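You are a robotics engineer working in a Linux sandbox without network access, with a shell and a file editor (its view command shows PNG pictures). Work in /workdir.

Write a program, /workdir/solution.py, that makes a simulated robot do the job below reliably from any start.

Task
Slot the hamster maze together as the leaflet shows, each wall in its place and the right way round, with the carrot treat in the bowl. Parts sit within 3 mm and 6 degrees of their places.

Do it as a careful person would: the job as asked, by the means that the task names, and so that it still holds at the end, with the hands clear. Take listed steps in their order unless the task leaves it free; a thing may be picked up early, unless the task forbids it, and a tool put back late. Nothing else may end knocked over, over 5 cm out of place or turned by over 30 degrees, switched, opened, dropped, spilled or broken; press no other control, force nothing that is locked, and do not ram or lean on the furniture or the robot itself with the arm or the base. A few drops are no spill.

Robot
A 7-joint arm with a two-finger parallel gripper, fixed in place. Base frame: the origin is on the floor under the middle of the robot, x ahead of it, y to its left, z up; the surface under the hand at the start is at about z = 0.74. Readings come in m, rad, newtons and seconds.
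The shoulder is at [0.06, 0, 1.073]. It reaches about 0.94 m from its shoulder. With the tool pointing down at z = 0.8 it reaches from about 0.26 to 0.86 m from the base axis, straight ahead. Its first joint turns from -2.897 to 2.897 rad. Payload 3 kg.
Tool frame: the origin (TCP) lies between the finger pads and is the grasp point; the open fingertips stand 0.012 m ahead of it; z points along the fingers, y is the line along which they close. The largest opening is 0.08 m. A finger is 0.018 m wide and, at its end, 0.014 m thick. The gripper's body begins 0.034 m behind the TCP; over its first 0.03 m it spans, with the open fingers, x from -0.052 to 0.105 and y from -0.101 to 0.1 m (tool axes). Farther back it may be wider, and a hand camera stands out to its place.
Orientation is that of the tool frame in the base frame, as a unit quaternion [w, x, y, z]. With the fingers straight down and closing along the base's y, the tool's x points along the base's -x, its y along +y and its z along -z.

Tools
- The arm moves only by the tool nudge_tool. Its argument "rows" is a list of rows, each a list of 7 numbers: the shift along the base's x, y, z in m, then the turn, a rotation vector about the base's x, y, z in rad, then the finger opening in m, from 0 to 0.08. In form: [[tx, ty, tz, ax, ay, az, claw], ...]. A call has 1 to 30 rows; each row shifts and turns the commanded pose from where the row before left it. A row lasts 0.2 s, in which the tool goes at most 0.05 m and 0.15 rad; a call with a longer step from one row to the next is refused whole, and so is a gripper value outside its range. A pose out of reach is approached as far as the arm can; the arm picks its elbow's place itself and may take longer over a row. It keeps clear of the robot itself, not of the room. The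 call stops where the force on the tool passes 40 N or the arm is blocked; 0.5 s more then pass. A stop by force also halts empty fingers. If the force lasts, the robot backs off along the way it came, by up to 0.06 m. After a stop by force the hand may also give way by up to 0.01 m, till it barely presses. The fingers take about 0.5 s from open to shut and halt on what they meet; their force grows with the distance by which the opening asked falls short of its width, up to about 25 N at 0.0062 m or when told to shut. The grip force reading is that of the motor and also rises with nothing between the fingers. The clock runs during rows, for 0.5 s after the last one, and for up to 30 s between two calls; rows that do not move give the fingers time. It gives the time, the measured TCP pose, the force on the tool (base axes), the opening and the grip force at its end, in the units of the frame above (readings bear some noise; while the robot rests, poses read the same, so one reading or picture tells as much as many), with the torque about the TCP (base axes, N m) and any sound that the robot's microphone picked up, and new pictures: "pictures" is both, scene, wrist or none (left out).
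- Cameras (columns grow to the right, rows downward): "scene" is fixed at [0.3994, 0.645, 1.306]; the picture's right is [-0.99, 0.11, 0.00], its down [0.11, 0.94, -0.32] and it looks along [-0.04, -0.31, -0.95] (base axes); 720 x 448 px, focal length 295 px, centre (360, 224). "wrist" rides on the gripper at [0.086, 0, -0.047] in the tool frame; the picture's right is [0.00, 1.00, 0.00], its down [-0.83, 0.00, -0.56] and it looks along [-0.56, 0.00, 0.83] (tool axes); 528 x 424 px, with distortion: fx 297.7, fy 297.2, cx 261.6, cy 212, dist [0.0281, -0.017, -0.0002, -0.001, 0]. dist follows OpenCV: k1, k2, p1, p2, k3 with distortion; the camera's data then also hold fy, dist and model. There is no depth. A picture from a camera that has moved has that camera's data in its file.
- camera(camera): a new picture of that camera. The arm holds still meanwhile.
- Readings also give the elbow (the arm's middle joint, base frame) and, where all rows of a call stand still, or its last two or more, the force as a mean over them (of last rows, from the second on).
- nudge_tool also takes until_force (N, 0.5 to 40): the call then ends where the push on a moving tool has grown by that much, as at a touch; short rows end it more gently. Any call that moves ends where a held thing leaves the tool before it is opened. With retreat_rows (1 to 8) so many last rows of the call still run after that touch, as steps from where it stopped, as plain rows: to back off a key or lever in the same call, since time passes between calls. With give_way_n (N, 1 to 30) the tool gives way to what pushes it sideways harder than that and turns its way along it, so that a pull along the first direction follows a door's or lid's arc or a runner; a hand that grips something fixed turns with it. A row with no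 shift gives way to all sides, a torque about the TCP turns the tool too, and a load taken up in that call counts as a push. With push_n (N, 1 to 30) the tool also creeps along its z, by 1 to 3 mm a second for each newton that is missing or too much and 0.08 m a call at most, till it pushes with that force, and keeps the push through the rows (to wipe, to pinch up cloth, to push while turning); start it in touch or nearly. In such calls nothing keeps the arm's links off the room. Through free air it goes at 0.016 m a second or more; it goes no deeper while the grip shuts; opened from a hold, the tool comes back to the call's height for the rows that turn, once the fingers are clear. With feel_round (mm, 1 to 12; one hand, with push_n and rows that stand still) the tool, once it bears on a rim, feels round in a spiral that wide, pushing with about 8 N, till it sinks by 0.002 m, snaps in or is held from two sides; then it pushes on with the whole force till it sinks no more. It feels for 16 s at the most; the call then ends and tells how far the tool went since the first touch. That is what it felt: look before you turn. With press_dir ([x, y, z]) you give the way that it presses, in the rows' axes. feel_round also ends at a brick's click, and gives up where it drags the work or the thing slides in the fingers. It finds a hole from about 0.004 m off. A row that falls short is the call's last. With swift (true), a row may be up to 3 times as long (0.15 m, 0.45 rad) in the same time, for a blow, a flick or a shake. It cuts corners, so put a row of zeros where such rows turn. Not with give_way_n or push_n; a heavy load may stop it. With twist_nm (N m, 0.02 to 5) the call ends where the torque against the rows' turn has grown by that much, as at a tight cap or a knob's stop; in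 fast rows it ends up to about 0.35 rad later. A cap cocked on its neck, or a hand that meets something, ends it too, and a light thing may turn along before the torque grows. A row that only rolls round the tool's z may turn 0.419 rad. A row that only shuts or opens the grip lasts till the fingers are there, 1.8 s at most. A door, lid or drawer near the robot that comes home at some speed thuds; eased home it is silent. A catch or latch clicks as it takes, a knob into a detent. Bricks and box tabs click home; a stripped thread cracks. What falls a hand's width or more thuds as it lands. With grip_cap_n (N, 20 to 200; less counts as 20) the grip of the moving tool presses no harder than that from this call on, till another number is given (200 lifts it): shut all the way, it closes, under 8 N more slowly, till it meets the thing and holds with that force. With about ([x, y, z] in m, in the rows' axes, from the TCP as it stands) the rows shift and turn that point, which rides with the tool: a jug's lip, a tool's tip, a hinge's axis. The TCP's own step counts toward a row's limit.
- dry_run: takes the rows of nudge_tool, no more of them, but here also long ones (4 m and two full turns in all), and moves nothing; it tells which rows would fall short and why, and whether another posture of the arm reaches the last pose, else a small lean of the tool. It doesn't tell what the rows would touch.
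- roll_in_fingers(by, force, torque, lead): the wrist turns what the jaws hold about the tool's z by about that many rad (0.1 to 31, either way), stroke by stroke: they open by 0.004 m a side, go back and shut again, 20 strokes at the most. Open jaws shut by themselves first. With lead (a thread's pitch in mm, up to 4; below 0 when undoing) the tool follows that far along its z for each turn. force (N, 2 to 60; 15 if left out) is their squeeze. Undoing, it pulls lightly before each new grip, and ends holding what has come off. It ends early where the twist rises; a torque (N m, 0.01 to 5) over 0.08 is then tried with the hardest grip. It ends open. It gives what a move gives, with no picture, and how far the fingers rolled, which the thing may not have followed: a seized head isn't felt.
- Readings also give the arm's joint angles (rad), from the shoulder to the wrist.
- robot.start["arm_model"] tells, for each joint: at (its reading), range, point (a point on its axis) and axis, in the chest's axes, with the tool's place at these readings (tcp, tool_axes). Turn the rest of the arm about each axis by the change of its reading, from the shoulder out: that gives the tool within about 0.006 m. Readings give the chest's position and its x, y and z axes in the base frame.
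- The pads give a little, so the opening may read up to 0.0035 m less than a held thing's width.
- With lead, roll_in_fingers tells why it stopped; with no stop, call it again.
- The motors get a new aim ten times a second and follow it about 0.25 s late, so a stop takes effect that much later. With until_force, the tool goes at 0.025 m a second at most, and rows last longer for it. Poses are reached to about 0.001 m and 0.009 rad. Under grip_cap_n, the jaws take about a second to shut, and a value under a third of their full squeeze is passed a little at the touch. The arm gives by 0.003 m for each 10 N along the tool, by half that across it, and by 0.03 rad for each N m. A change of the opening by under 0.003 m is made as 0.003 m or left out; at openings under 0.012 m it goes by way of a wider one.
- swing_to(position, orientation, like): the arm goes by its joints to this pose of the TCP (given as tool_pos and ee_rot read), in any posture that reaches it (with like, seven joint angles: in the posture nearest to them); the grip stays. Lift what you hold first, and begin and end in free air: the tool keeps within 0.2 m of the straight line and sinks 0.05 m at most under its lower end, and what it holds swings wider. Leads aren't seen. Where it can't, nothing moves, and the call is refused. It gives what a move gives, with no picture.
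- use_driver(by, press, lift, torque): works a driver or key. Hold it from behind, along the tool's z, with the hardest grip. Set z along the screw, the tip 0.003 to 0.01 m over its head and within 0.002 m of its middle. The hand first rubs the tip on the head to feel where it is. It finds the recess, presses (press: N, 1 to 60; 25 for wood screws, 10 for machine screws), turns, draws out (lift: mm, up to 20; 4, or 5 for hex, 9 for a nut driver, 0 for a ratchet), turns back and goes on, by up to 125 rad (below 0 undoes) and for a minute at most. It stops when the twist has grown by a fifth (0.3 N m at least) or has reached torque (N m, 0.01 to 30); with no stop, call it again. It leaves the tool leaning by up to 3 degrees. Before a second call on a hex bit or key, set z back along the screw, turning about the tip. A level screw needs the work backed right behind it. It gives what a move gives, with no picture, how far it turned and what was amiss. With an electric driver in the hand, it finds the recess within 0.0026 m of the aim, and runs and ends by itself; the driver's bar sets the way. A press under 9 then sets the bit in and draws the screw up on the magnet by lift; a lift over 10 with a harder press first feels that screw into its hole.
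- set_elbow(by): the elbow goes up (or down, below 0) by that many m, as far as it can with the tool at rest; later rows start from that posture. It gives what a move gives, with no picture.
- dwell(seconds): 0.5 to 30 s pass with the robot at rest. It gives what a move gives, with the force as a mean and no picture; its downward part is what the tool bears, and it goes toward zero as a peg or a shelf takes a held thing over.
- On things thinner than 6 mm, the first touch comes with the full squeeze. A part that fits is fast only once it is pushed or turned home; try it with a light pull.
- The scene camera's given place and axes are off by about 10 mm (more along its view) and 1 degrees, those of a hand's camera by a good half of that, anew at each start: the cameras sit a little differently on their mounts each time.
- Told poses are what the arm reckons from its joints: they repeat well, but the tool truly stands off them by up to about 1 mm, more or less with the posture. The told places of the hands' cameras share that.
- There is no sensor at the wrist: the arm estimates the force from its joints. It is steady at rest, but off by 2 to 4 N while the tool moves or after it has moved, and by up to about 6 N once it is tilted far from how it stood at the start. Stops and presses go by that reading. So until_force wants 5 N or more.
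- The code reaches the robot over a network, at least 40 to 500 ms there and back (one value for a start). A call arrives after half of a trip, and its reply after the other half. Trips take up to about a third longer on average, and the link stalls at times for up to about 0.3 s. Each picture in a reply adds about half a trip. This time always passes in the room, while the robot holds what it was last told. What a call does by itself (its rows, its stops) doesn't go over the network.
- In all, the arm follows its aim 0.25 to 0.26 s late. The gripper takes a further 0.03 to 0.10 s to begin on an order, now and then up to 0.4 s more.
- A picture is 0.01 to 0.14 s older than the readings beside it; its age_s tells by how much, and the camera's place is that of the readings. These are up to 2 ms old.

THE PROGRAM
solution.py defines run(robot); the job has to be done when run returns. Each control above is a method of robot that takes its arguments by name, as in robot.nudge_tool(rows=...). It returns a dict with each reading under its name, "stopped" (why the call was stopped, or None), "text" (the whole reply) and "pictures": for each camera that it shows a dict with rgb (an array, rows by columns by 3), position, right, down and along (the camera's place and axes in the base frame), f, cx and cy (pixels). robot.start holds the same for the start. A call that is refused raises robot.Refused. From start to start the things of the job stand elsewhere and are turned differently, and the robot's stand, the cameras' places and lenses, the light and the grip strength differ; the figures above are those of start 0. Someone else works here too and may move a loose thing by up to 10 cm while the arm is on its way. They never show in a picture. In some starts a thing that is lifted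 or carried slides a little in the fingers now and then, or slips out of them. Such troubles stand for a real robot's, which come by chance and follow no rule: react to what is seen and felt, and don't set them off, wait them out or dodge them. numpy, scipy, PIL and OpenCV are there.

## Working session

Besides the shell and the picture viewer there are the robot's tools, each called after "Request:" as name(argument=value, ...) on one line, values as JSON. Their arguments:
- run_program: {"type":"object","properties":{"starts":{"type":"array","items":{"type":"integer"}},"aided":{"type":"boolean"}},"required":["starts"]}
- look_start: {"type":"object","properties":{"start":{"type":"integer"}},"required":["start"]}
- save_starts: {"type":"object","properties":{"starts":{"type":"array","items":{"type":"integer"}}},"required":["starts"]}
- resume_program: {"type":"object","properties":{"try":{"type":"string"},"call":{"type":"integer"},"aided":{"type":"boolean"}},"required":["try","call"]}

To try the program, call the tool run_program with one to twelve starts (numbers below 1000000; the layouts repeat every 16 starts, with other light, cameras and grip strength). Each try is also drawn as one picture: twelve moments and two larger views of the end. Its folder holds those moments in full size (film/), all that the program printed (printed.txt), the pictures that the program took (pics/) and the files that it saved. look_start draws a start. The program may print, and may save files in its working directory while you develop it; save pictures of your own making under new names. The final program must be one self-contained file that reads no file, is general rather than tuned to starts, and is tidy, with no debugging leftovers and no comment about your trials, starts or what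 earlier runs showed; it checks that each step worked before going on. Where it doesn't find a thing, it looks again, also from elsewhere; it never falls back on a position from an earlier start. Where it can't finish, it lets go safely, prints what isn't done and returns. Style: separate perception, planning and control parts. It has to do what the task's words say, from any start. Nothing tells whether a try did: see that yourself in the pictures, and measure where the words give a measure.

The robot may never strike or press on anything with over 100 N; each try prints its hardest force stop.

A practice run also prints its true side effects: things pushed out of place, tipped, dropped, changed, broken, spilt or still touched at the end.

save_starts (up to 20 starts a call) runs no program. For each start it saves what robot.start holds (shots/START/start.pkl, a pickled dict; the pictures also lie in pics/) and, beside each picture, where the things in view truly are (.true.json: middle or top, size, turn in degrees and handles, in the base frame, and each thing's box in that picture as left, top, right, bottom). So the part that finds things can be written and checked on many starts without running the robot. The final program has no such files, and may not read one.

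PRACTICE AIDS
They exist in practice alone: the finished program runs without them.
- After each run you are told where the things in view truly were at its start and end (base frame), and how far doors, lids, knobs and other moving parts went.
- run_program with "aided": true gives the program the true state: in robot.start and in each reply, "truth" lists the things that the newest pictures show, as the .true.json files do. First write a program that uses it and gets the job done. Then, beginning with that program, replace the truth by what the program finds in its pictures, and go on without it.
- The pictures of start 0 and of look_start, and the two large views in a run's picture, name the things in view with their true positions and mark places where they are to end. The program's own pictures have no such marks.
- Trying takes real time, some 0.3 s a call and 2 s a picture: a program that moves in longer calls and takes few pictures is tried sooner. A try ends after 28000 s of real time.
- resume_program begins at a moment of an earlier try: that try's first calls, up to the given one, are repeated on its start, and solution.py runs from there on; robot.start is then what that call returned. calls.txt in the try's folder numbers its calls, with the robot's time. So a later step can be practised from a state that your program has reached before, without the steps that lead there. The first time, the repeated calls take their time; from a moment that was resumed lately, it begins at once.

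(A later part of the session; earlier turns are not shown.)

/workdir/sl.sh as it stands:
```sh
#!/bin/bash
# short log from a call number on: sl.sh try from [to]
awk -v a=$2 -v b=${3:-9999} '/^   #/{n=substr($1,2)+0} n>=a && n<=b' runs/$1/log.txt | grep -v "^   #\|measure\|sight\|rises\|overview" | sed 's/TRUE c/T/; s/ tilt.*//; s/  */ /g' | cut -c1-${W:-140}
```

Request:
run_program(starts=[0,1,2,4,5,7,9,10,11,12,13,14], aided=true)

```text
start 0: the program ran to its end; ended at 905 s after 483 calls; force stops 0; side effects: none; picture: runs/059_start0/film.png
truly, at the start (base frame, m): green long wall middle [0.317, 0.566, 0.79], turned -45.0 degrees; yellow long wall middle [0.388, 0.637, 0.79], turned -45.0 degrees; blue long wall middle [0.282, 0.531, 0.79], turned -45.0 degrees; brown long wall middle [0.353, 0.602, 0.79], turned -45.0 degrees; brown cross wall middle [0.698, 0.193, 0.784], turned -45.0 degrees; red cross wall middle [0.762, 0.129, 0.784], turned -45.0 degrees; white cross wall middle [0.666, 0.225, 0.784], turned -45.0 degrees; pink cross wall middle [0.73, 0.161, 0.784], turned -45.0 degrees; brown cross wall middle [0.793, 0.098, 0.784], turned -45.0 degrees; green marker post middle [0.192, 0.522, 0.809], turned -45.0 degrees; red marker post middle [0.235, 0.479, 0.809], turned -45.0 degrees; treat bowl middle [0.281, 0.344, 0.762], turned 171.0 degrees; carrot treat middle [0.507, 0.158, 0.756], turned -131.0 degrees; hamster maze work board middle [0.5, 0.349, 0.752], turned -45.0 degrees; maze floor middle [0.524, 0.344, 0.757], turned -45.0 degrees
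truly, at the end (base frame, m): green long wall middle [0.468, 0.288, 0.794], turned -45.0 degrees; yellow long wall middle [0.511, 0.331, 0.794], turned -45.0 degrees; blue long wall middle [0.553, 0.373, 0.794], turned -45.0 degrees; brown long wall middle [0.596, 0.416, 0.794], turned -45.0 degrees; brown cross wall middle [0.448, 0.437, 0.8], turned -45.0 degrees; red cross wall middle [0.49, 0.395, 0.8], turned -45.0 degrees; white cross wall middle [0.532, 0.352, 0.8], turned -45.0 degrees; pink cross wall middle [0.575, 0.31, 0.8], turned -45.0 degrees; brown cross wall middle [0.617, 0.267, 0.8], turned -45.0 degrees; green marker post middle [0.192, 0.522, 0.809], turned -45.0 degrees; red marker post middle [0.235, 0.479, 0.809], turned -45.0 degrees; treat bowl middle [0.553, 0.246, 0.766], turned 157.0 degrees; carrot treat middle [0.552, 0.247, 0.765], turned -133.0 degrees; maze floor middle [0.524, 0.344, 0.757], turned -45.0 degrees; hamster maze work board middle [0.5, 0.349, 0.752], turned -45.0 degrees; leaflet middle [0.764, 0.547, 0.873], turned -47.0 degrees
#91 blue long wall: LET GO at [-233.6  -31.7  182.5]
#162 brown long wall: LET GO at [-303.    59.4  187. ]
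#225 green long wall: LET GO at [-305.8   15.4  131.3]
#336 brown cross wall: LET GO at [229.2  11.4 103.2]
#401 brown cross wall: LET GO at [362.5  13.8 165.3]
#483 The maze is complete.
calls [30, 25, 73, 65, 42, 21, 26, 22, 43, 22, 90] pics 155 real 1400

start 1: the program ran to its end; ended at 757 s after 334 calls; force stops 0; side effects: none; picture: runs/059_start1/film.png
truly, at the start (base frame, m): green long wall middle [0.388, 0.637, 0.79], turned -45.0 degrees; yellow long wall middle [0.459, 0.708, 0.79], turned -45.0 degrees; blue long wall middle [0.353, 0.602, 0.79], turned -45.0 degrees; brown long wall middle [0.424, 0.672, 0.79], turned -45.0 degrees; brown cross wall middle [0.769, 0.264, 0.784], turned -45.0 degrees; red cross wall middle [0.832, 0.2, 0.784], turned -45.0 degrees; white cross wall middle [0.737, 0.296, 0.784], turned -45.0 degrees; pink cross wall middle [0.8, 0.232, 0.784], turned -45.0 degrees; brown cross wall middle [0.864, 0.168, 0.784], turned -45.0 degrees; green marker post middle [0.263, 0.593, 0.809], turned -45.0 degrees; red marker post middle [0.305, 0.55, 0.809], turned -45.0 degrees; treat bowl middle [0.296, 0.435, 0.753], turned 35.0 degrees; carrot treat middle [0.61, 0.161, 0.756], turned 6.0 degrees; maze floor middle [0.595, 0.415, 0.757], turned -45.0 degrees; hamster maze work board middle [0.571, 0.419, 0.752], turned -45.0 degrees
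truly, at the end (base frame, m): green long wall middle [0.388, 0.637, 0.79], turned -45.0 degrees; yellow long wall middle [0.459, 0.708, 0.79], turned -45.0 degrees; blue long wall middle [0.624, 0.444, 0.794], turned -45.0 degrees; brown long wall middle [0.698, 0.52, 0.757], turned -45.0 degrees; brown cross wall middle [0.769, 0.264, 0.784], turned -45.0 degrees; red cross wall middle [0.832, 0.2, 0.784], turned -45.0 degrees; white cross wall middle [0.737, 0.296, 0.784], turned -45.0 degrees; pink cross wall middle [0.8, 0.232, 0.784], turned -45.0 degrees; brown cross wall middle [0.864, 0.168, 0.784], turned -45.0 degrees; green marker post middle [0.263, 0.593, 0.809], turned -45.0 degrees; red marker post middle [0.305, 0.55, 0.809], turned -45.0 degrees; treat bowl middle [0.624, 0.317, 0.766], turned 18.0 degrees; carrot treat middle [0.622, 0.318, 0.765], turned 47.0 degrees; maze floor middle [0.595, 0.415, 0.757], turned -45.0 degrees; hamster maze work board middle [0.571, 0.419, 0.752], turned -45.0 degrees; leaflet middle [0.793, 0.677, 0.873], turned -38.0 degrees
#90 blue long wall: LET GO at [-261.7  -38.2  154. ]
#132 brown long wall: LET GO at [ -1.3  98.1 138.1]
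#146 brown long wall: the brown long wall can't be reached
#156 brown long wall: the brown long wall can't be reached
#168 brown long wall: the brown long wall can't be reached
#179 brown long wall: the brown long wall can't be reached
#191 brown long wall: the brown long wall can't be reached
#202 brown long wall: the brown long wall can't be reached
#214 brown long wall: the brown long wall can't be reached
#226 brown long wall: the brown long wall can't be reached
#236 brown long wall: the brown long wall can't be reached
#246 brown long wall: the brown long wall can't be reached
#258 brown long wall: the brown long wall can't be reached
#269 brown long wall: the brown long wall can't be reached
#280 brown long wall: the brown long wall can't be reached
#290 brown long wall: the brown long wall can't be reached
#301 brown long wall: the brown long wall can't be reached
#311 brown long wall: the brown long wall can't be reached
#321 brown long wall: the brown long wall can't be reached
#334 Not in place: brown long wall, green long wall, yellow long wall, white cross wall, red cross wall, brown cross wall, pink cross wall, brown cross wall, red post, green post.
calls [27, 26, 46, 210] pics 121 real 1222

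start 2: the program ran to its end; ended at 1611 s after 758 calls; force stops 0; side effects: none; picture: runs/059_start2/film.png
truly, at the start (base frame, m): green long wall middle [0.575, 0.176, 0.79], turned -90.0 degrees; yellow long wall middle [0.675, 0.176, 0.79], turned -90.0 degrees; blue long wall middle [0.525, 0.176, 0.79], turned -90.0 degrees; brown long wall middle [0.625, 0.176, 0.79], turned -90.0 degrees; brown cross wall middle [0.58, -0.357, 0.784], turned -90.0 degrees; red cross wall middle [0.58, -0.447, 0.784], turned -90.0 degrees; white cross wall middle [0.58, -0.312, 0.784], turned -90.0 degrees; pink cross wall middle [0.58, -0.402, 0.784], turned -90.0 degrees; brown cross wall middle [0.58, -0.492, 0.784], turned -90.0 degrees; green marker post middle [0.455, 0.233, 0.809], turned -90.0 degrees; red marker post middle [0.455, 0.173, 0.809], turned -90.0 degrees; treat bowl middle [0.369, 0.029, 0.753], turned -140.0 degrees; carrot treat middle [0.403, -0.283, 0.756], turned -6.0 degrees; maze floor middle [0.564, -0.127, 0.757], turned -90.0 degrees; hamster maze work board middle [0.55, -0.107, 0.752], turned -90.0 degrees
truly, at the end (base frame, m): green long wall middle [0.483, -0.128, 0.794], turned -90.0 degrees; yellow long wall middle [0.543, -0.127, 0.794], turned -90.0 degrees; blue long wall middle [0.603, -0.127, 0.794], turned -90.0 degrees; brown long wall middle [0.663, -0.127, 0.794], turned -90.0 degrees; brown cross wall middle [0.573, -0.008, 0.8], turned -90.0 degrees; red cross wall middle [0.573, -0.067, 0.8], turned -90.0 degrees; white cross wall middle [0.573, -0.127, 0.8], turned -90.0 degrees; pink cross wall middle [0.58, -0.402, 0.784], turned -90.0 degrees; brown cross wall middle [0.58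, -0.492, 0.784], turned -90.0 degrees; green marker post middle [0.455, 0.233, 0.809], turned -89.0 degrees; red marker post middle [0.455, 0.173, 0.809], turned -89.0 degrees; treat bowl middle [0.515, -0.217, 0.766], turned -139.0 degrees; carrot treat middle [0.515, -0.217, 0.765], turned 1.0 degrees; maze floor middle [0.563, -0.127, 0.757], turned -90.0 degrees; hamster maze work board middle [0.55, -0.107, 0.752], turned -90.0 degrees; leaflet middle [0.888, -0.159, 0.873], turned -100.0 degrees
#93 blue long wall: LET GO at [-263.8  -41.7  131.9]
#165 brown long wall: LET GO at [-303.2   60.3  156.4]
#207 green long wall: LET GO at [-302.4    9.2  112.9]
#302 yellow long wall: LET GO at [-297.4  112.   150.5]
#397 brown cross wall: LET GO at [199.8  10.6 176.4]
#473 brown cross wall: the brown cross wall can't be reached
#494 brown cross wall: the brown cross wall is not in the fingers
#516 brown cross wall: the brown cross wall is not in the fingers
#537 brown cross wall: the brown cross wall is not in the fingers
#558 brown cross wall: the brown cross wall is not in the fingers
#580 brown cross wall: the brown cross wall is not in the fingers
#601 brown cross wall: the brown cross wall is not in the fingers
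#623 brown cross wall: the brown cross wall is not in the fingers
#645 brown cross wall: the brown cross wall is not in the fingers
#670 brown cross wall: the brown cross wall is not in the fingers
#694 brown cross wall: the brown cross wall is not in the fingers
#716 brown cross wall: the brown cross wall is not in the fingers
#738 brown cross wall: the brown cross wall is not in the fingers
#758 Not in place: brown cross wall, pink cross wall, brown cross wall, red post, green post.
calls [28, 25, 79, 42, 94, 50, 25, 21, 369] pics 216 real 2013

start 4: the program ran to its end; ended at 1458 s after 718 calls; force stops 0; side effects: none; picture: runs/059_start4/film.png
truly, at the start (base frame, m): green long wall middle [0.459, 0.496, 0.79], turned -45.0 degrees; yellow long wall middle [0.53, 0.566, 0.79], turned -45.0 degrees; blue long wall middle [0.424, 0.46, 0.79], turned -45.0 degrees; brown long wall middle [0.494, 0.531, 0.79], turned -45.0 degrees; brown cross wall middle [0.839, 0.122, 0.784], turned -45.0 degrees; red cross wall middle [0.903, 0.059, 0.784], turned -45.0 degrees; white cross wall middle [0.808, 0.154, 0.784], turned -45.0 degrees; pink cross wall middle [0.871, 0.091, 0.784], turned -45.0 degrees; brown cross wall middle [0.935, 0.027, 0.784], turned -45.0 degrees; green marker post middle [0.334, 0.451, 0.809], turned -45.0 degrees; red marker post middle [0.376, 0.409, 0.809], turned -45.0 degrees; treat bowl middle [0.453, 0.305, 0.762], turned -140.0 degrees; carrot treat middle [0.733, 0.112, 0.756], turned -51.0 degrees; maze floor middle [0.665, 0.274, 0.757], turned -45.0 degrees; hamster maze work board middle [0.641, 0.278, 0.752], turned -45.0 degrees
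truly, at the end (base frame, m): green long wall middle [0.61, 0.219, 0.794], turned -45.0 degrees; yellow long wall middle [0.653, 0.261, 0.794], turned -45.0 degrees; blue long wall middle [0.695, 0.303, 0.794], turned -45.0 degrees; brown long wall middle [0.738, 0.345, 0.794], turned -45.0 degrees; brown cross wall middle [0.84, 0.12, 0.765], turned -143.0 degrees; red cross wall middle [0.631, 0.324, 0.8], turned -45.0 degrees; white cross wall middle [0.674, 0.282, 0.8], turned -45.0 degrees; pink cross wall middle [0.871, 0.091, 0.784], turned -45.0 degrees; brown cross wall middle [0.935, 0.027, 0.784], turned -45.0 degrees; green marker post middle [0.334, 0.451, 0.809], turned -45.0 degrees; red marker post middle [0.376, 0.409, 0.809], turned -45.0 degrees; treat bowl middle [0.695, 0.175, 0.766], turned -76.0 degrees; carrot treat middle [0.696, 0.176, 0.765], turned -47.0 degrees; maze floor middle [0.666, 0.273, 0.757], turned -45.0 degrees; hamster maze work board middle [0.641, 0.278, 0.752], turned -45.0 degrees; leaflet middle [0.888, 0.497, 0.873], turned -40.0 degrees
#130 brown long wall: LET GO at [-277.1   63.3  182.9]
#189 green long wall: LET GO at [-29.3 -68.1 141.5]
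#383 red cross wall: LET GO at [188.1   9.4 171.9]
#439 brown cross wall: LET GO at [219.6  10.5 177.5]
#454 brown cross wall: the brown cross wall is not in the fingers
#469 brown cross wall: the brown cross wall is not in the fingers
#485 brown cross wall: the brown cross wall is not in the fingers
#500 brown cross wall: the brown cross wall is not in the fingers
#517 brown cross wall: the brown cross wall is not in the fingers
#533 brown cross wall: the brown cross wall is not in the fingers
#548 brown cross wall: the brown cross wall is not in the fingers
#564 brown cross wall: the brown cross wall is not in the fingers
#580 brown cross wall: the brown cross wall is not in the fingers
#595 brown cross wall: the brown cross wall is not in the fingers
#611 brown cross wall: the brown cross wall is not in the fingers
#626 brown cross wall: the brown cross wall is not in the fingers
#643 brown cross wall: the brown cross wall is not in the fingers
#659 brown cross wall: the brown cross wall is not in the fingers
#674 brown cross wall: the brown cross wall is not in the fingers
#690 brown cross wall: the brown cross wall is not in the fingers
#705 brown cross wall: the brown cross wall is not in the fingers
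#718 Not in place: brown cross wall, pink cross wall, brown cross wall, red post, green post.
calls [48, 24, 26, 59, 119, 27, 25, 79, 287] pics 235 real 1949

start 5: the program ran to its end; ended at 904 s after 364 calls; force stops 0; side effects: none; picture: runs/059_start5/film.png
truly, at the start (base frame, m): green long wall middle [0.424, 0.531, 0.79], turned -45.0 degrees; yellow long wall middle [0.494, 0.602, 0.79], turned -45.0 degrees; blue long wall middle [0.388, 0.496, 0.79], turned -45.0 degrees; brown long wall middle [0.459, 0.566, 0.79], turned -45.0 degrees; brown cross wall middle [0.804, 0.158, 0.784], turned -45.0 degrees; red cross wall middle [0.868, 0.094, 0.784], turned -45.0 degrees; white cross wall middle [0.772, 0.189, 0.784], turned -45.0 degrees; pink cross wall middle [0.836, 0.126, 0.784], turned -45.0 degrees; brown cross wall middle [0.899, 0.062, 0.784], turned -45.0 degrees; green marker post middle [0.298, 0.486, 0.809], turned -45.0 degrees; red marker post middle [0.341, 0.444, 0.809], turned -45.0 degrees; treat bowl middle [0.326, 0.337, 0.757], turned 36.0 degrees
truly, at the end (base frame, m): green long wall middle [0.424, 0.531, 0.79], turned -45.0 degrees; yellow long wall middle [0.494, 0.602, 0.79], turned -45.0 degrees; blue long wall middle [0.66, 0.338, 0.794], turned -45.0 degrees; brown long wall middle [0.724, 0.426, 0.757], turned -46.0 degrees; brown cross wall middle [0.804, 0.158, 0.784], turned -45.0 degrees; red cross wall middle [0.868, 0.094, 0.784], turned -45.0 degrees; white cross wall middle [0.772, 0.19, 0.784], turned -45.0 degrees; pink cross wall middle [0.836, 0.126, 0.784], turned -45.0 degrees; brown cross wall middle [0.899, 0.062, 0.784], turned -45.0 degrees; green marker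 post middle [0.298, 0.487, 0.809], turned -45.0 degrees; red marker post middle [0.341, 0.444, 0.809], turned -45.0 degrees; treat bowl middle [0.659, 0.211, 0.766], turned 81.0 degrees; carrot treat middle [0.657, 0.212, 0.765], turned -133.0 degrees; maze floor middle [0.63, 0.309, 0.757], turned -45.0 degrees; hamster maze work board middle [0.606, 0.313, 0.752], turned -45.0 degrees; leaflet middle [0.867, 0.498, 0.873], turned -51.0 degrees
#90 blue long wall: LET GO at [-246.5  -33.3  183.2]
#162 brown long wall: LET GO at [-17.4 100.8 182.8]
#176 brown long wall: the brown long wall can't be reached
#186 brown long wall: the brown long wall can't be reached
#196 brown long wall: the brown long wall can't be reached
#208 brown long wall: the brown long wall can't be reached
#218 brown long wall: the brown long wall can't be reached
#230 brown long wall: the brown long wall can't be reached
#240 brown long wall: the brown long wall can't be reached
#251 brown long wall: the brown long wall can't be reached
#262 brown long wall: the brown long wall can't be reached
#274 brown long wall: the brown long wall can't be reached
#287 brown long wall: the brown long wall can't be reached
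#297 brown long wall: the brown long wall can't be reached
#308 brown long wall: the brown long wall can't be reached
#320 brown long wall: the brown long wall can't be reached
#330 brown long wall: the brown long wall can't be reached
#340 brown long wall: the brown long wall can't be reached
#353 brown long wall: the brown long wall can't be reached
#364 Not in place: brown long wall, green long wall, yellow long wall, white cross wall, red cross wall, brown cross wall, pink cross wall, brown cross wall, red post, green post.
calls [28, 25, 77, 210] pics 131 real 1437

start 7: the program ran to its end; ended at 1131 s after 494 calls; force stops 0; side effects: none; picture: runs/059_start7/film.png
truly, at the start (base frame, m): green long wall middle [0.388, 0.566, 0.79], turned -45.0 degrees; yellow long wall middle [0.459, 0.637, 0.79], turned -45.0 degrees; blue long wall middle [0.353, 0.531, 0.79], turned -45.0 degrees; brown long wall middle [0.424, 0.602, 0.79], turned -45.0 degrees; brown cross wall middle [0.769, 0.193, 0.784], turned -45.0 degrees; red cross wall middle [0.832, 0.129, 0.784], turned -45.0 degrees; white cross wall middle [0.737, 0.225, 0.784], turned -45.0 degrees; pink cross wall middle [0.8, 0.161, 0.784], turned -45.0 degrees; brown cross wall middle [0.864, 0.098, 0.784], turned -45.0 degrees; green marker post middle [0.263, 0.522, 0.809], turned -45.0 degrees; red marker post middle [0.305, 0.479, 0.809], turned -45.0 degrees; treat bowl middle [0.35, 0.445, 0.762], turned 90.0 degrees; carrot treat middle [0.618, 0.075, 0.756], turned -4.0 degrees; maze floor middle [0.595, 0.344, 0.757], turned -45.0 degrees; hamster maze work board middle [0.571, 0.349, 0.752], turned -45.0 degrees
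truly, at the end (base frame, m): green long wall middle [0.539, 0.289, 0.794], turned -45.0 degrees; yellow long wall middle [0.582, 0.333, 0.794], turned -45.0 degrees; blue long wall middle [0.624, 0.375, 0.794], turned -45.0 degrees; brown long wall middle [0.667, 0.418, 0.794], turned -45.0 degrees; brown cross wall middle [0.769, 0.193, 0.784], turned -45.0 degrees; red cross wall middle [0.832, 0.129, 0.784], turned -45.0 degrees; white cross wall middle [0.838, 0.332, 0.772], turned -50.0 degrees; pink cross wall middle [0.801, 0.161, 0.784], turned -45.0 degrees; brown cross wall middle [0.864, 0.098, 0.784], turned -45.0 degrees; green marker post middle [0.263, 0.522, 0.809], turned -45.0 degrees; red marker post middle [0.306, 0.48, 0.809], turned -45.0 degrees; treat bowl middle [0.624, 0.246, 0.766], turned -16.0 degrees; carrot treat middle [0.624, 0.247, 0.765], turned 45.0 degrees; maze floor middle [0.595, 0.345, 0.757], turned -45.0 degrees; hamster maze work board middle [0.571, 0.349, 0.752], turned -45.0 degrees; leaflet middle [0.816, 0.584, 0.873], turned -37.0 degrees
#115 brown long wall: LET GO at [-298.2   63.5  183.7]
#244 white cross wall: LET GO at [178.7  12.2 173.5]
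#438 white cross wall: the white cross wall is not where it was put
#449 white cross wall: the white cross wall can't be reached
#460 white cross wall: the white cross wall can't be reached
#472 white cross wall: the white cross wall can't be reached
#483 white cross wall: the white cross wall can't be reached
#494 Not in place: white cross wall, red cross wall, brown cross wall, pink cross wall, brown cross wall, red post, green post.
calls [32, 25, 26, 60, 44, 21, 262] pics 159 real 1658

start 9: the program ran to its end; ended at 900 s after 441 calls; force stops 0; side effects: none; picture: runs/059_start9/film.png
truly, at the start (base frame, m): green long wall middle [0.317, 0.566, 0.79], turned -45.0 degrees; yellow long wall middle [0.388, 0.637, 0.79], turned -45.0 degrees; blue long wall middle [0.282, 0.531, 0.79], turned -45.0 degrees; brown long wall middle [0.353, 0.602, 0.79], turned -45.0 degrees; brown cross wall middle [0.698, 0.193, 0.784], turned -45.0 degrees; red cross wall middle [0.762, 0.129, 0.784], turned -45.0 degrees; white cross wall middle [0.666, 0.225, 0.784], turned -45.0 degrees; pink cross wall middle [0.73, 0.161, 0.784], turned -45.0 degrees; brown cross wall middle [0.793, 0.098, 0.784], turned -45.0 degrees; green marker post middle [0.192, 0.522, 0.809], turned -45.0 degrees; red marker post middle [0.235, 0.479, 0.809], turned -45.0 degrees; treat bowl middle [0.286, 0.403, 0.762], turned -91.0 degrees; carrot treat middle [0.572, 0.018, 0.747], turned -101.0 degrees
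truly, at the end (base frame, m): green long wall middle [0.469, 0.292, 0.794], turned -45.0 degrees; yellow long wall middle [0.512, 0.335, 0.794], turned -45.0 degrees; blue long wall middle [0.555, 0.377, 0.794], turned -45.0 degrees; brown long wall middle [0.597, 0.419, 0.794], turned -45.0 degrees; brown cross wall middle [0.449, 0.441, 0.8], turned -45.0 degrees; red cross wall middle [0.491, 0.398, 0.8], turned -46.0 degrees; white cross wall middle [0.533, 0.356, 0.8], turned -45.0 degrees; pink cross wall middle [0.729, 0.164, 0.784], turned -45.0 degrees; brown cross wall middle [0.793, 0.1, 0.784], turned -45.0 degrees; green marker post middle [0.194, 0.527, 0.809], turned -45.0 degrees; red marker post middle [0.237, 0.485, 0.809], turned -49.0 degrees; treat bowl middle [0.554, 0.249, 0.766], turned -73.0 degrees; carrot treat middle [0.554, 0.249, 0.765], turned 127.0 degrees; maze floor middle [0.525, 0.348, 0.757], turned -45.0 degrees; hamster maze work board middle [0.501, 0.353, 0.752], turned -45.0 degrees; leaflet middle [0.733, 0.601, 0.873], turned -33.0 degrees
#32 bowl: the bowl is no longer where it was
#149 blue long wall: LET GO at [-262.2  -40.2  162.5]
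#187 brown long wall: LET GO at [-304.3   62.6  182.9]
#318 red cross wall: LET GO at [317.8  18.9 107.4]
#373 brown cross wall: LET GO at [232.2  16.1 137.8]
#432 brown cross wall: the brown cross wall is not where it was put
#438 brown cross wall: the brown cross wall was not found
#441 Not in place: brown cross wall, pink cross wall, brown cross wall, red post, green post.
calls [86, 27, 41, 61, 20, 25, 26, 55, 76] pics 148 real 1408

start 10: the program ran to its end; ended at 1191 s after 562 calls; force stops 0; side effects: none; picture: runs/059_start10/film.png
truly, at the start (base frame, m): green long wall middle [0.353, 0.531, 0.79], turned -45.0 degrees; yellow long wall middle [0.424, 0.602, 0.79], turned -45.0 degrees; blue long wall middle [0.317, 0.496, 0.79], turned -45.0 degrees; brown long wall middle [0.388, 0.566, 0.79], turned -45.0 degrees; brown cross wall middle [0.733, 0.158, 0.784], turned -45.0 degrees; red cross wall middle [0.797, 0.094, 0.784], turned -45.0 degrees; white cross wall middle [0.701, 0.189, 0.784], turned -45.0 degrees; pink cross wall middle [0.765, 0.126, 0.784], turned -45.0 degrees; brown cross wall middle [0.829, 0.062, 0.784], turned -45.0 degrees; green marker post middle [0.228, 0.486, 0.809], turned -45.0 degrees; red marker post middle [0.27, 0.444, 0.809], turned -45.0 degrees; treat bowl middle [0.335, 0.339, 0.762], turned -148.0 degrees; carrot treat middle [0.53, 0.091, 0.756], turned -59.0 degrees; hamster maze work board middle [0.535, 0.313, 0.752], turned -45.0 degrees; maze floor middle [0.559, 0.309, 0.757], turned -45.0 degrees
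truly, at the end (base frame, m): green long wall middle [0.504, 0.254, 0.794], turned -45.0 degrees; yellow long wall middle [0.547, 0.297, 0.794], turned -45.0 degrees; blue long wall middle [0.589, 0.339, 0.794], turned -45.0 degrees; brown long wall middle [0.632, 0.381, 0.794], turned -45.0 degrees; brown cross wall middle [0.757, 0.133, 0.783], turned -45.0 degrees; red cross wall middle [0.526, 0.36, 0.8], turned -45.0 degrees; white cross wall middle [0.568, 0.317, 0.8], turned -45.0 degrees; pink cross wall middle [0.766, 0.125, 0.784], turned -45.0 degrees; brown cross wall middle [0.829, 0.062, 0.784], turned -45.0 degrees; green marker post middle [0.228, 0.486, 0.809], turned -45.0 degrees; red marker post middle [0.27, 0.444, 0.809], turned -45.0 degrees; treat bowl middle [0.589, 0.21, 0.766], turned -163.0 degrees; carrot treat middle [0.589, 0.212, 0.765], turned -46.0 degrees; maze floor middle [0.559, 0.309, 0.757], turned -45.0 degrees; hamster maze work board middle [0.535, 0.313, 0.752], turned -45.0 degrees; leaflet middle [0.793, 0.509, 0.873], turned -35.0 degrees
#111 brown long wall: LET GO at [-296.    57.9  155.9]
#269 brown cross wall: LET GO at [233.   10.7 112.2]
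#283 brown cross wall: the fingers met something at the brown cross wall
#298 brown cross wall: the brown cross wall is not in the fingers
#315 brown cross wall: the brown cross wall is not in the fingers
#331 brown cross wall: the brown cross wall is not in the fingers
#348 brown cross wall: the brown cross wall is not in the fingers
#364 brown cross wall: the brown cross wall is not in the fingers
#381 brown cross wall: the brown cross wall is not in the fingers
#397 brown cross wall: the brown cross wall is not in the fingers
#414 brown cross wall: the brown cross wall is not in the fingers
#430 brown cross wall: the brown cross wall is not in the fingers
#447 brown cross wall: the brown cross wall is not in the fingers
#463 brown cross wall: the brown cross wall is not in the fingers
#480 brown cross wall: the brown cross wall is not in the fingers
#497 brown cross wall: the brown cross wall is not in the fingers
#513 brown cross wall: the brown cross wall is not in the fingers
#530 brown cross wall: the brown cross wall is not in the fingers
#546 brown cross wall: the brown cross wall is not in the fingers
#562 Not in place: brown cross wall, pink cross wall, brown cross wall, red post, green post.
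calls [29, 25, 24, 76, 20, 22, 22, 18, 301] pics 182 real 1448

start 11: the program ran to its end; ended at 442 s after 187 calls; force stops 1, the hardest at 40 N; side effects: none; picture: runs/059_start11/film.png
truly, at the start (base frame, m): green long wall middle [0.317, 0.566, 0.79], turned -45.0 degrees; yellow long wall middle [0.388, 0.637, 0.79], turned -45.0 degrees; blue long wall middle [0.282, 0.531, 0.79], turned -45.0 degrees; brown long wall middle [0.353, 0.602, 0.79], turned -45.0 degrees; brown cross wall middle [0.698, 0.193, 0.784], turned -45.0 degrees; red cross wall middle [0.762, 0.129, 0.784], turned -45.0 degrees; white cross wall middle [0.666, 0.225, 0.784], turned -45.0 degrees; pink cross wall middle [0.73, 0.161, 0.784], turned -45.0 degrees; brown cross wall middle [0.793, 0.098, 0.784], turned -45.0 degrees; green marker post middle [0.192, 0.522, 0.809], turned -45.0 degrees; red marker post middle [0.235, 0.479, 0.809], turned -45.0 degrees; treat bowl middle [0.256, 0.433, 0.762], turned -34.0 degrees; carrot treat middle [0.477, 0.153, 0.756], turned -30.0 degrees
truly, at the end (base frame, m): green long wall middle [0.318, 0.566, 0.79], turned -45.0 degrees; yellow long wall middle [0.389, 0.638, 0.79], turned -45.0 degrees; blue long wall middle [0.554, 0.373, 0.794], turned -45.0 degrees; brown long wall middle [0.363, 0.59, 0.79], turned -45.0 degrees; brown cross wall middle [0.698, 0.193, 0.784], turned -45.0 degrees; red cross wall middle [0.762, 0.129, 0.784], turned -45.0 degrees; white cross wall middle [0.666, 0.224, 0.784], turned -45.0 degrees; pink cross wall middle [0.73, 0.161, 0.784], turned -45.0 degrees; brown cross wall middle [0.794, 0.097, 0.784], turned -45.0 degrees; green marker post middle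 [0.193, 0.522, 0.809], turned -45.0 degrees; red marker post middle [0.235, 0.479, 0.809], turned -45.0 degrees; treat bowl middle [0.554, 0.246, 0.766], turned -139.0 degrees; carrot treat middle [0.552, 0.245, 0.765], turned -47.0 degrees; maze floor middle [0.524, 0.344, 0.757], turned -45.0 degrees; hamster maze work board middle [0.5, 0.348, 0.752], turned -45.0 degrees; leaflet middle [0.767, 0.503, 0.873], turned -40.0 degrees
#95 blue long wall: it slipped out of the fingers
#133 brown long wall: LET GO at [-297.5   65.7  183. ]
#178 brown long wall: the brown long wall can't be reached
#184 brown long wall: the brown long wall was not found
#187 Not in place: brown long wall, green long wall, yellow long wall, white cross wall, red cross wall, brown cross wall, pink cross wall, brown cross wall, red post, green post.
calls [35, 25, 40, 63] pics 64 real 750

start 12: the program ran to its end; ended at 289 s after 131 calls; force stops 0; side effects: none; picture: runs/059_start12/film.png
truly, at the start (base frame, m): green long wall middle [0.353, 0.602, 0.79], turned -45.0 degrees; yellow long wall middle [0.424, 0.672, 0.79], turned -45.0 degrees; blue long wall middle [0.317, 0.566, 0.79], turned -45.0 degrees; brown long wall middle [0.388, 0.637, 0.79], turned -45.0 degrees; brown cross wall middle [0.733, 0.228, 0.784], turned -45.0 degrees; red cross wall middle [0.797, 0.165, 0.784], turned -45.0 degrees; white cross wall middle [0.701, 0.26, 0.784], turned -45.0 degrees; pink cross wall middle [0.765, 0.197, 0.784], turned -45.0 degrees; brown cross wall middle [0.829, 0.133, 0.784], turned -45.0 degrees; green marker post middle [0.228, 0.557, 0.809], turned -45.0 degrees; red marker post middle [0.27, 0.515, 0.809], turned -45.0 degrees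; treat bowl middle [0.329, 0.421, 0.762], turned -71.0 degrees; carrot treat middle [0.537, 0.176, 0.756], turned 49.0 degrees; maze floor middle [0.559, 0.38, 0.757], turned -45.0 degrees
truly, at the end (base frame, m): green long wall middle [0.352, 0.601, 0.79], turned -45.0 degrees; yellow long wall middle [0.424, 0.672, 0.79], turned -45.0 degrees; blue long wall middle [0.588, 0.409, 0.794], turned -45.0 degrees; brown long wall middle [0.398, 0.619, 0.765], turned -45.0 degrees; brown cross wall middle [0.733, 0.228, 0.784], turned -45.0 degrees; red cross wall middle [0.797, 0.165, 0.784], turned -45.0 degrees; white cross wall middle [0.701, 0.26, 0.784], turned -45.0 degrees; pink cross wall middle [0.765, 0.197, 0.784], turned -45.0 degrees; brown cross wall middle [0.829, 0.133, 0.784], turned -45.0 degrees; green marker post middle [0.228, 0.557, 0.809], turned -45.0 degrees; red marker post middle [0.27, 0.515, 0.809], turned -45.0 degrees; treat bowl middle [0.588, 0.281, 0.766], turned -72.0 degrees; carrot treat middle [0.589, 0.28, 0.765], turned 46.0 degrees; maze floor middle [0.559, 0.38, 0.757], turned -45.0 degrees; hamster maze work board middle [0.535, 0.384, 0.752], turned -45.0 degrees; leaflet middle [0.772, 0.631, 0.873], turned -48.0 degrees
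#110 brown long wall: LET GO at [-283.2   67.   187.6]
#127 brown long wall: the brown long wall was not found
#131 Not in place: brown long wall, green long wall, yellow long wall, white cross wall, red cross wall, brown cross wall, pink cross wall, brown cross wall, red post, green post.
calls [27, 25, 25, 29] pics 47 real 523

start 13: the program ran to its end; ended at 1095 s after 542 calls; force stops 2, the hardest at 40 N; side effects: none; picture: runs/059_start13/film.png
truly, at the start (base frame, m): green long wall middle [0.625, 0.226, 0.79], turned -90.0 degrees; yellow long wall middle [0.725, 0.226, 0.79], turned -90.0 degrees; blue long wall middle [0.575, 0.226, 0.79], turned -90.0 degrees; brown long wall middle [0.675, 0.226, 0.79], turned -90.0 degrees; brown cross wall middle [0.63, -0.307, 0.784], turned -90.0 degrees; red cross wall middle [0.63, -0.397, 0.784], turned -90.0 degrees; white cross wall middle [0.63, -0.262, 0.784], turned -90.0 degrees; pink cross wall middle [0.63, -0.352, 0.784], turned -90.0 degrees; brown cross wall middle [0.63, -0.442, 0.784], turned -90.0 degrees; green marker post middle [0.505, 0.283, 0.809], turned -90.0 degrees; red marker post middle [0.505, 0.223, 0.809], turned -90.0 degrees; treat bowl middle [0.482, 0.169, 0.762], turned -143.0 degrees; carrot treat middle [0.418, -0.195, 0.747], turned 121.0 degrees
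truly, at the end (base frame, m): green long wall middle [0.536, -0.077, 0.794], turned -90.0 degrees; yellow long wall middle [0.596, -0.077, 0.794], turned -90.0 degrees; blue long wall middle [0.656, -0.077, 0.794], turned -90.0 degrees; brown long wall middle [0.716, -0.077, 0.794], turned -90.0 degrees; brown cross wall middle [0.625, 0.043, 0.8], turned 90.0 degrees; red cross wall middle [0.625, -0.017, 0.8], turned -90.0 degrees; white cross wall middle [0.625, -0.077, 0.8], turned -90.0 degrees; pink cross wall middle [0.625, -0.137, 0.8], turned -90.0 degrees; brown cross wall middle [0.626, -0.197, 0.8], turned -90.0 degrees; green marker post middle [0.505, 0.283, 0.809], turned -90.0 degrees; red marker post middle [0.505, 0.223, 0.809], turned -90.0 degrees; treat bowl middle [0.565, -0.168, 0.766], turned -114.0 degrees; carrot treat middle [0.564, -0.167, 0.765], turned 90.0 degrees; maze floor middle [0.614, -0.077, 0.757], turned -90.0 degrees; hamster maze work board middle [0.6, -0.057, 0.752], turned -90.0 degrees; leaflet middle [0.923, -0.163, 0.873], turned -95.0 degrees
#66 carrot: the carrot stood in the way of a finger
#109 blue long wall: LET GO at [-261.8  -37.7  118.1]
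#150 brown long wall: LET GO at [-283.6   64.4  183.2]
#209 green long wall: LET GO at [-275.7    3.4  142.1]
#281 green long wall: it slid in the fingers
#404 brown cross wall: LET GO at [222.4  10.6 183.6]
#542 The maze is complete.
calls [30, 42, 44, 59, 127, 21, 26, 22, 99, 23, 24] pics 174 real 1719

start 14: the program ran to its end; ended at 467 s after 209 calls; force stops 0; side effects: none; picture: runs/059_start14/film.png
truly, at the start (base frame, m): green long wall middle [0.388, 0.496, 0.79], turned -45.0 degrees; yellow long wall middle [0.459, 0.566, 0.79], turned -45.0 degrees; blue long wall middle [0.353, 0.46, 0.79], turned -45.0 degrees; brown long wall middle [0.424, 0.531, 0.79], turned -45.0 degrees; brown cross wall middle [0.769, 0.122, 0.784], turned -45.0 degrees; red cross wall middle [0.832, 0.059, 0.784], turned -45.0 degrees; white cross wall middle [0.737, 0.154, 0.784], turned -45.0 degrees; pink cross wall middle [0.8, 0.091, 0.784], turned -45.0 degrees; brown cross wall middle [0.864, 0.027, 0.784], turned -45.0 degrees; green marker post middle [0.263, 0.451, 0.809], turned -45.0 degrees; red marker post middle [0.305, 0.409, 0.809], turned -45.0 degrees; treat bowl middle [0.321, 0.338, 0.762], turned -21.0 degrees; carrot treat middle [0.518, 0.069, 0.747], turned 143.0 degrees; maze floor middle [0.595, 0.274, 0.757], turned -45.0 degrees; hamster maze work board middle [0.571, 0.278, 0.752], turned -45.0 degrees
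truly, at the end (base frame, m): green long wall middle [0.387, 0.495, 0.79], turned -45.0 degrees; yellow long wall middle [0.459, 0.566, 0.79], turned -45.0 degrees; blue long wall middle [0.624, 0.302, 0.794], turned -45.0 degrees; brown long wall middle [0.438, 0.507, 0.765], turned -45.0 degrees; brown cross wall middle [0.769, 0.122, 0.784], turned -45.0 degrees; red cross wall middle [0.832, 0.059, 0.784], turned -45.0 degrees; white cross wall middle [0.737, 0.154, 0.784], turned -45.0 degrees; pink cross wall middle [0.8, 0.091, 0.784], turned -45.0 degrees; brown cross wall middle [0.864, 0.027, 0.784], turned -45.0 degrees; green marker post middle [0.263, 0.451, 0.809], turned -50.0 degrees; red marker post middle [0.306, 0.409, 0.809], turned -49.0 degrees; treat bowl middle [0.624, 0.175, 0.766], turned 10.0 degrees; carrot treat middle [0.623, 0.174, 0.765], turned 136.0 degrees; maze floor middle [0.595, 0.274, 0.757], turned -45.0 degrees; hamster maze work board middle [0.571, 0.278, 0.752], turned -45.0 degrees; leaflet middle [0.837, 0.446, 0.873], turned -46.0 degrees
#91 blue long wall: LET GO at [-261.8  -37.2  134.3]
#116 blue long wall: the robot refused a call (it found no way there; nothing moved)
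#118 blue long wall: the robot refused a call (it found no way there; nothing moved)
#188 brown long wall: LET GO at [-274.8   65.2  182.9]
#204 brown long wall: the brown long wall was not found
#207 Not in place: brown long wall, green long wall, yellow long wall, white cross wall, red cross wall, brown cross wall, pink cross wall, brown cross wall, red post, green post.
calls [28, 26, 101, 27] pics 65 real 860
```

```bash
cd /workdir; cp old/solution_plain_052.py solution.py; W=170 ./sl.sh 059_start2 397 517; echo; W=170 ./sl.sh 059_start4 439 470; echo; W=170 ./sl.sh 059_start10 269 316
```

```text
>> brown cross wall: LET GO at [199.8 10.6 176.4]
 in slot pic127 [230. 21.1 -16. ] 0.44
 in slot pic127 [230. 16. -16.] 0.39
 search pic127 c[174.7 13.4 11. ] yaw 89.5 roll 77.1 pitch 0.9
 locate pic129 0.78 c[182.7 15.8 0.6] yaw 90.2 roll -90.0 pitch -0.1
 found pic129 c[182.7 15.8 0.6] yaw 90.2 roll -90.0 pitch -0.1 T[183.5 16. -0. ] yaw 88
 shove c[182.7 15.8 0.6] yaw 90.2 roll -90.0 pitch -0.1 to c[182.7 39.8 -0. ] yaw 90.2 roll -90.0 pitch -0.0 tool [ 168.2 -108.2 4.8] [ 0.3 -150. 0.1]
 locate pic133 0.74 c[183.9 37.7 1.4] yaw 89.5 roll -90.5 pitch 0.6
 shove c[183.9 37.7 1.4] yaw 89.5 roll -90.5 pitch 0.6 to c[184. 49.7 -0. ] yaw 89.5 roll -90.0 pitch -0.0 tool [167.8 -86.2 6.7] [ -0.6 -150. -0.2]
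 locate pic137 0.75 c[184.7 47.8 0.5] yaw -91.0 roll 89.7 pitch -0.0
 trestle [186.4 143.7 12.5] [ 126. -128.2 -0.3] hold[-96. 12. 35.] width 70
 locate pic142 0.62 c[-119.4 11.5 34. ] yaw -89.7 roll 179.1 pitch -0.1
 locate pic144 0.56 c[-119.1 11.4 34.3] yaw 90.1 roll -179.8 pitch -0.1
 shove c[-119.1 11.4 34.3] yaw 90.1 roll -179.8 pitch -0.1 to c[-119.1 -0.6 34.3] yaw 90.1 roll -179.8 pitch -0.1 tool [-126.2 130.8 51.1] [ 127.3 -127.2 0. ]
 locate pic148 0.57 c[-120.3 9.1 35.9] yaw -90.2 roll -178.3 pitch 0.7
 locate pic150 0.51 c[-120.1 9.1 36.2] yaw 90.2 roll 178.8 pitch 0.1
>> brown cross wall: the brown cross wall can't be reached
 in slot pic152 [230. 21.6 -16. ] 0.41
 in slot pic152 [230. 16. -16.] 0.39
 in slot pic155 [230. 22. -16.] 0.29
 found pic155 c[230. 22. 19.] yaw 90.0 roll 0.0 pitch -0.0 T[365.5 15.9 19. ] yaw -0
 take c[230. 22. 19.] yaw 90.0 roll 0.0 pitch -0.0 hold [-10. 0. 50.] lean -0 T[365.5 15.9 19. ] yaw -0
>> brown cross wall: the brown cross wall is not in the fingers
 in slot pic157 [230. 26.5 -16. ] 0.43
 in slot pic157 [230. 27.2 -16. ] 0.40
 in slot pic160 [230. 21.5 -16. ] 0.30
 found pic160 c[230. 21.5 19. ] yaw 90.0 roll 0.0 pitch -0.0 T[365.5 15.9 19. ] yaw -0
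 take c[230. 21.5 19. ] yaw 90.0 roll 0.0 pitch -0.0 hold [-10. 0. 50.] lean -0 T[365.5 15.9 19. ] yaw -0
>> brown cross wall: the brown cross wall is not in the fingers

>> brown cross wall: LET GO at [219.6 10.5 177.5]
 in slot pic146 [230. 14.4 -16. ] 0.40
 in slot pic146 [230. 16. -16.] 0.50
 in slot pic149 [230. 14.3 -16. ] 0.34
 found pic149 c[230. 14.3 19. ] yaw 90.0 roll 0.0 pitch -0.0 T[232.1 15.5 -1.1] yaw -98
 take c[230. 14.3 19. ] yaw 90.0 roll 0.0 pitch -0.0 hold [-5. 0. 50.] lean -0 T[232.1 15.5 -1.1] yaw -98
>> brown cross wall: the brown cross wall is not in the fingers
 in slot pic151 [230. 14.6 -16. ] 0.40
 in slot pic151 [230. 14.5 -16. ] 0.36
 in slot pic154 [230. 14.3 -16. ] 0.33
 found pic154 c[230. 14.3 19. ] yaw 90.0 roll 0.0 pitch -0.0 T[232.1 15.5 -1.1] yaw -98
 take c[230. 14.3 19. ] yaw 90.0 roll 0.0 pitch -0.0 hold [-5. 0. 50.] lean -0 T[232.1 15.5 -1.1] yaw -98
>> brown cross wall: the brown cross wall is not in the fingers

>> brown cross wall: LET GO at [233. 10.7 112.2]
 in slot pic93 [230. 10.2 -16. ] 0.42
 in slot pic93 [230. 16.3 -16. ] 0.46
 in slot pic96 [230. 16.1 -16. ] 0.31
 found pic96 c[230. 16.1 19. ] yaw 90.0 roll 0.0 pitch -0.0 T[255.1 16.4 27.3] yaw 0
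 take c[230. 16.1 19. ] yaw 90.0 roll 0.0 pitch -0.0 hold [-5. 0. 50.] lean -0 T[255.1 16.4 27.3] yaw 0
>> brown cross wall: the fingers met something at the brown cross wall
 in slot pic98 [230. 23.3 -16. ] 0.42
 in slot pic98 [230. 18.2 -16. ] 0.39
 in slot pic101 [230. 15.9 -16. ] 0.32
 found pic101 c[230. 15.9 19. ] yaw 90.0 roll 0.0 pitch -0.0 T[264.3 15.7 17.3] yaw 0
 take c[230. 15.9 19. ] yaw 90.0 roll 0.0 pitch -0.0 hold [-5. 0. 50.] lean -0 T[264.3 15.7 17.3] yaw 0
>> brown cross wall: the brown cross wall is not in the fingers
 in slot pic103 [230. 23.2 -16. ] 0.45
 in slot pic103 [230. 23.6 -16. ] 0.45
 in slot pic106 [230. 16.4 -16. ] 0.31
 found pic106 c[230. 16.4 19. ] yaw 90.0 roll 0.0 pitch -0.0 T[264.3 15.7 17.3] yaw 0
 take c[230. 16.4 19. ] yaw 90.0 roll 0.0 pitch -0.0 hold [-5. 0. 50.] lean -0 T[264.3 15.7 17.3] yaw 0
>> brown cross wall: the brown cross wall is not in the fingers
```

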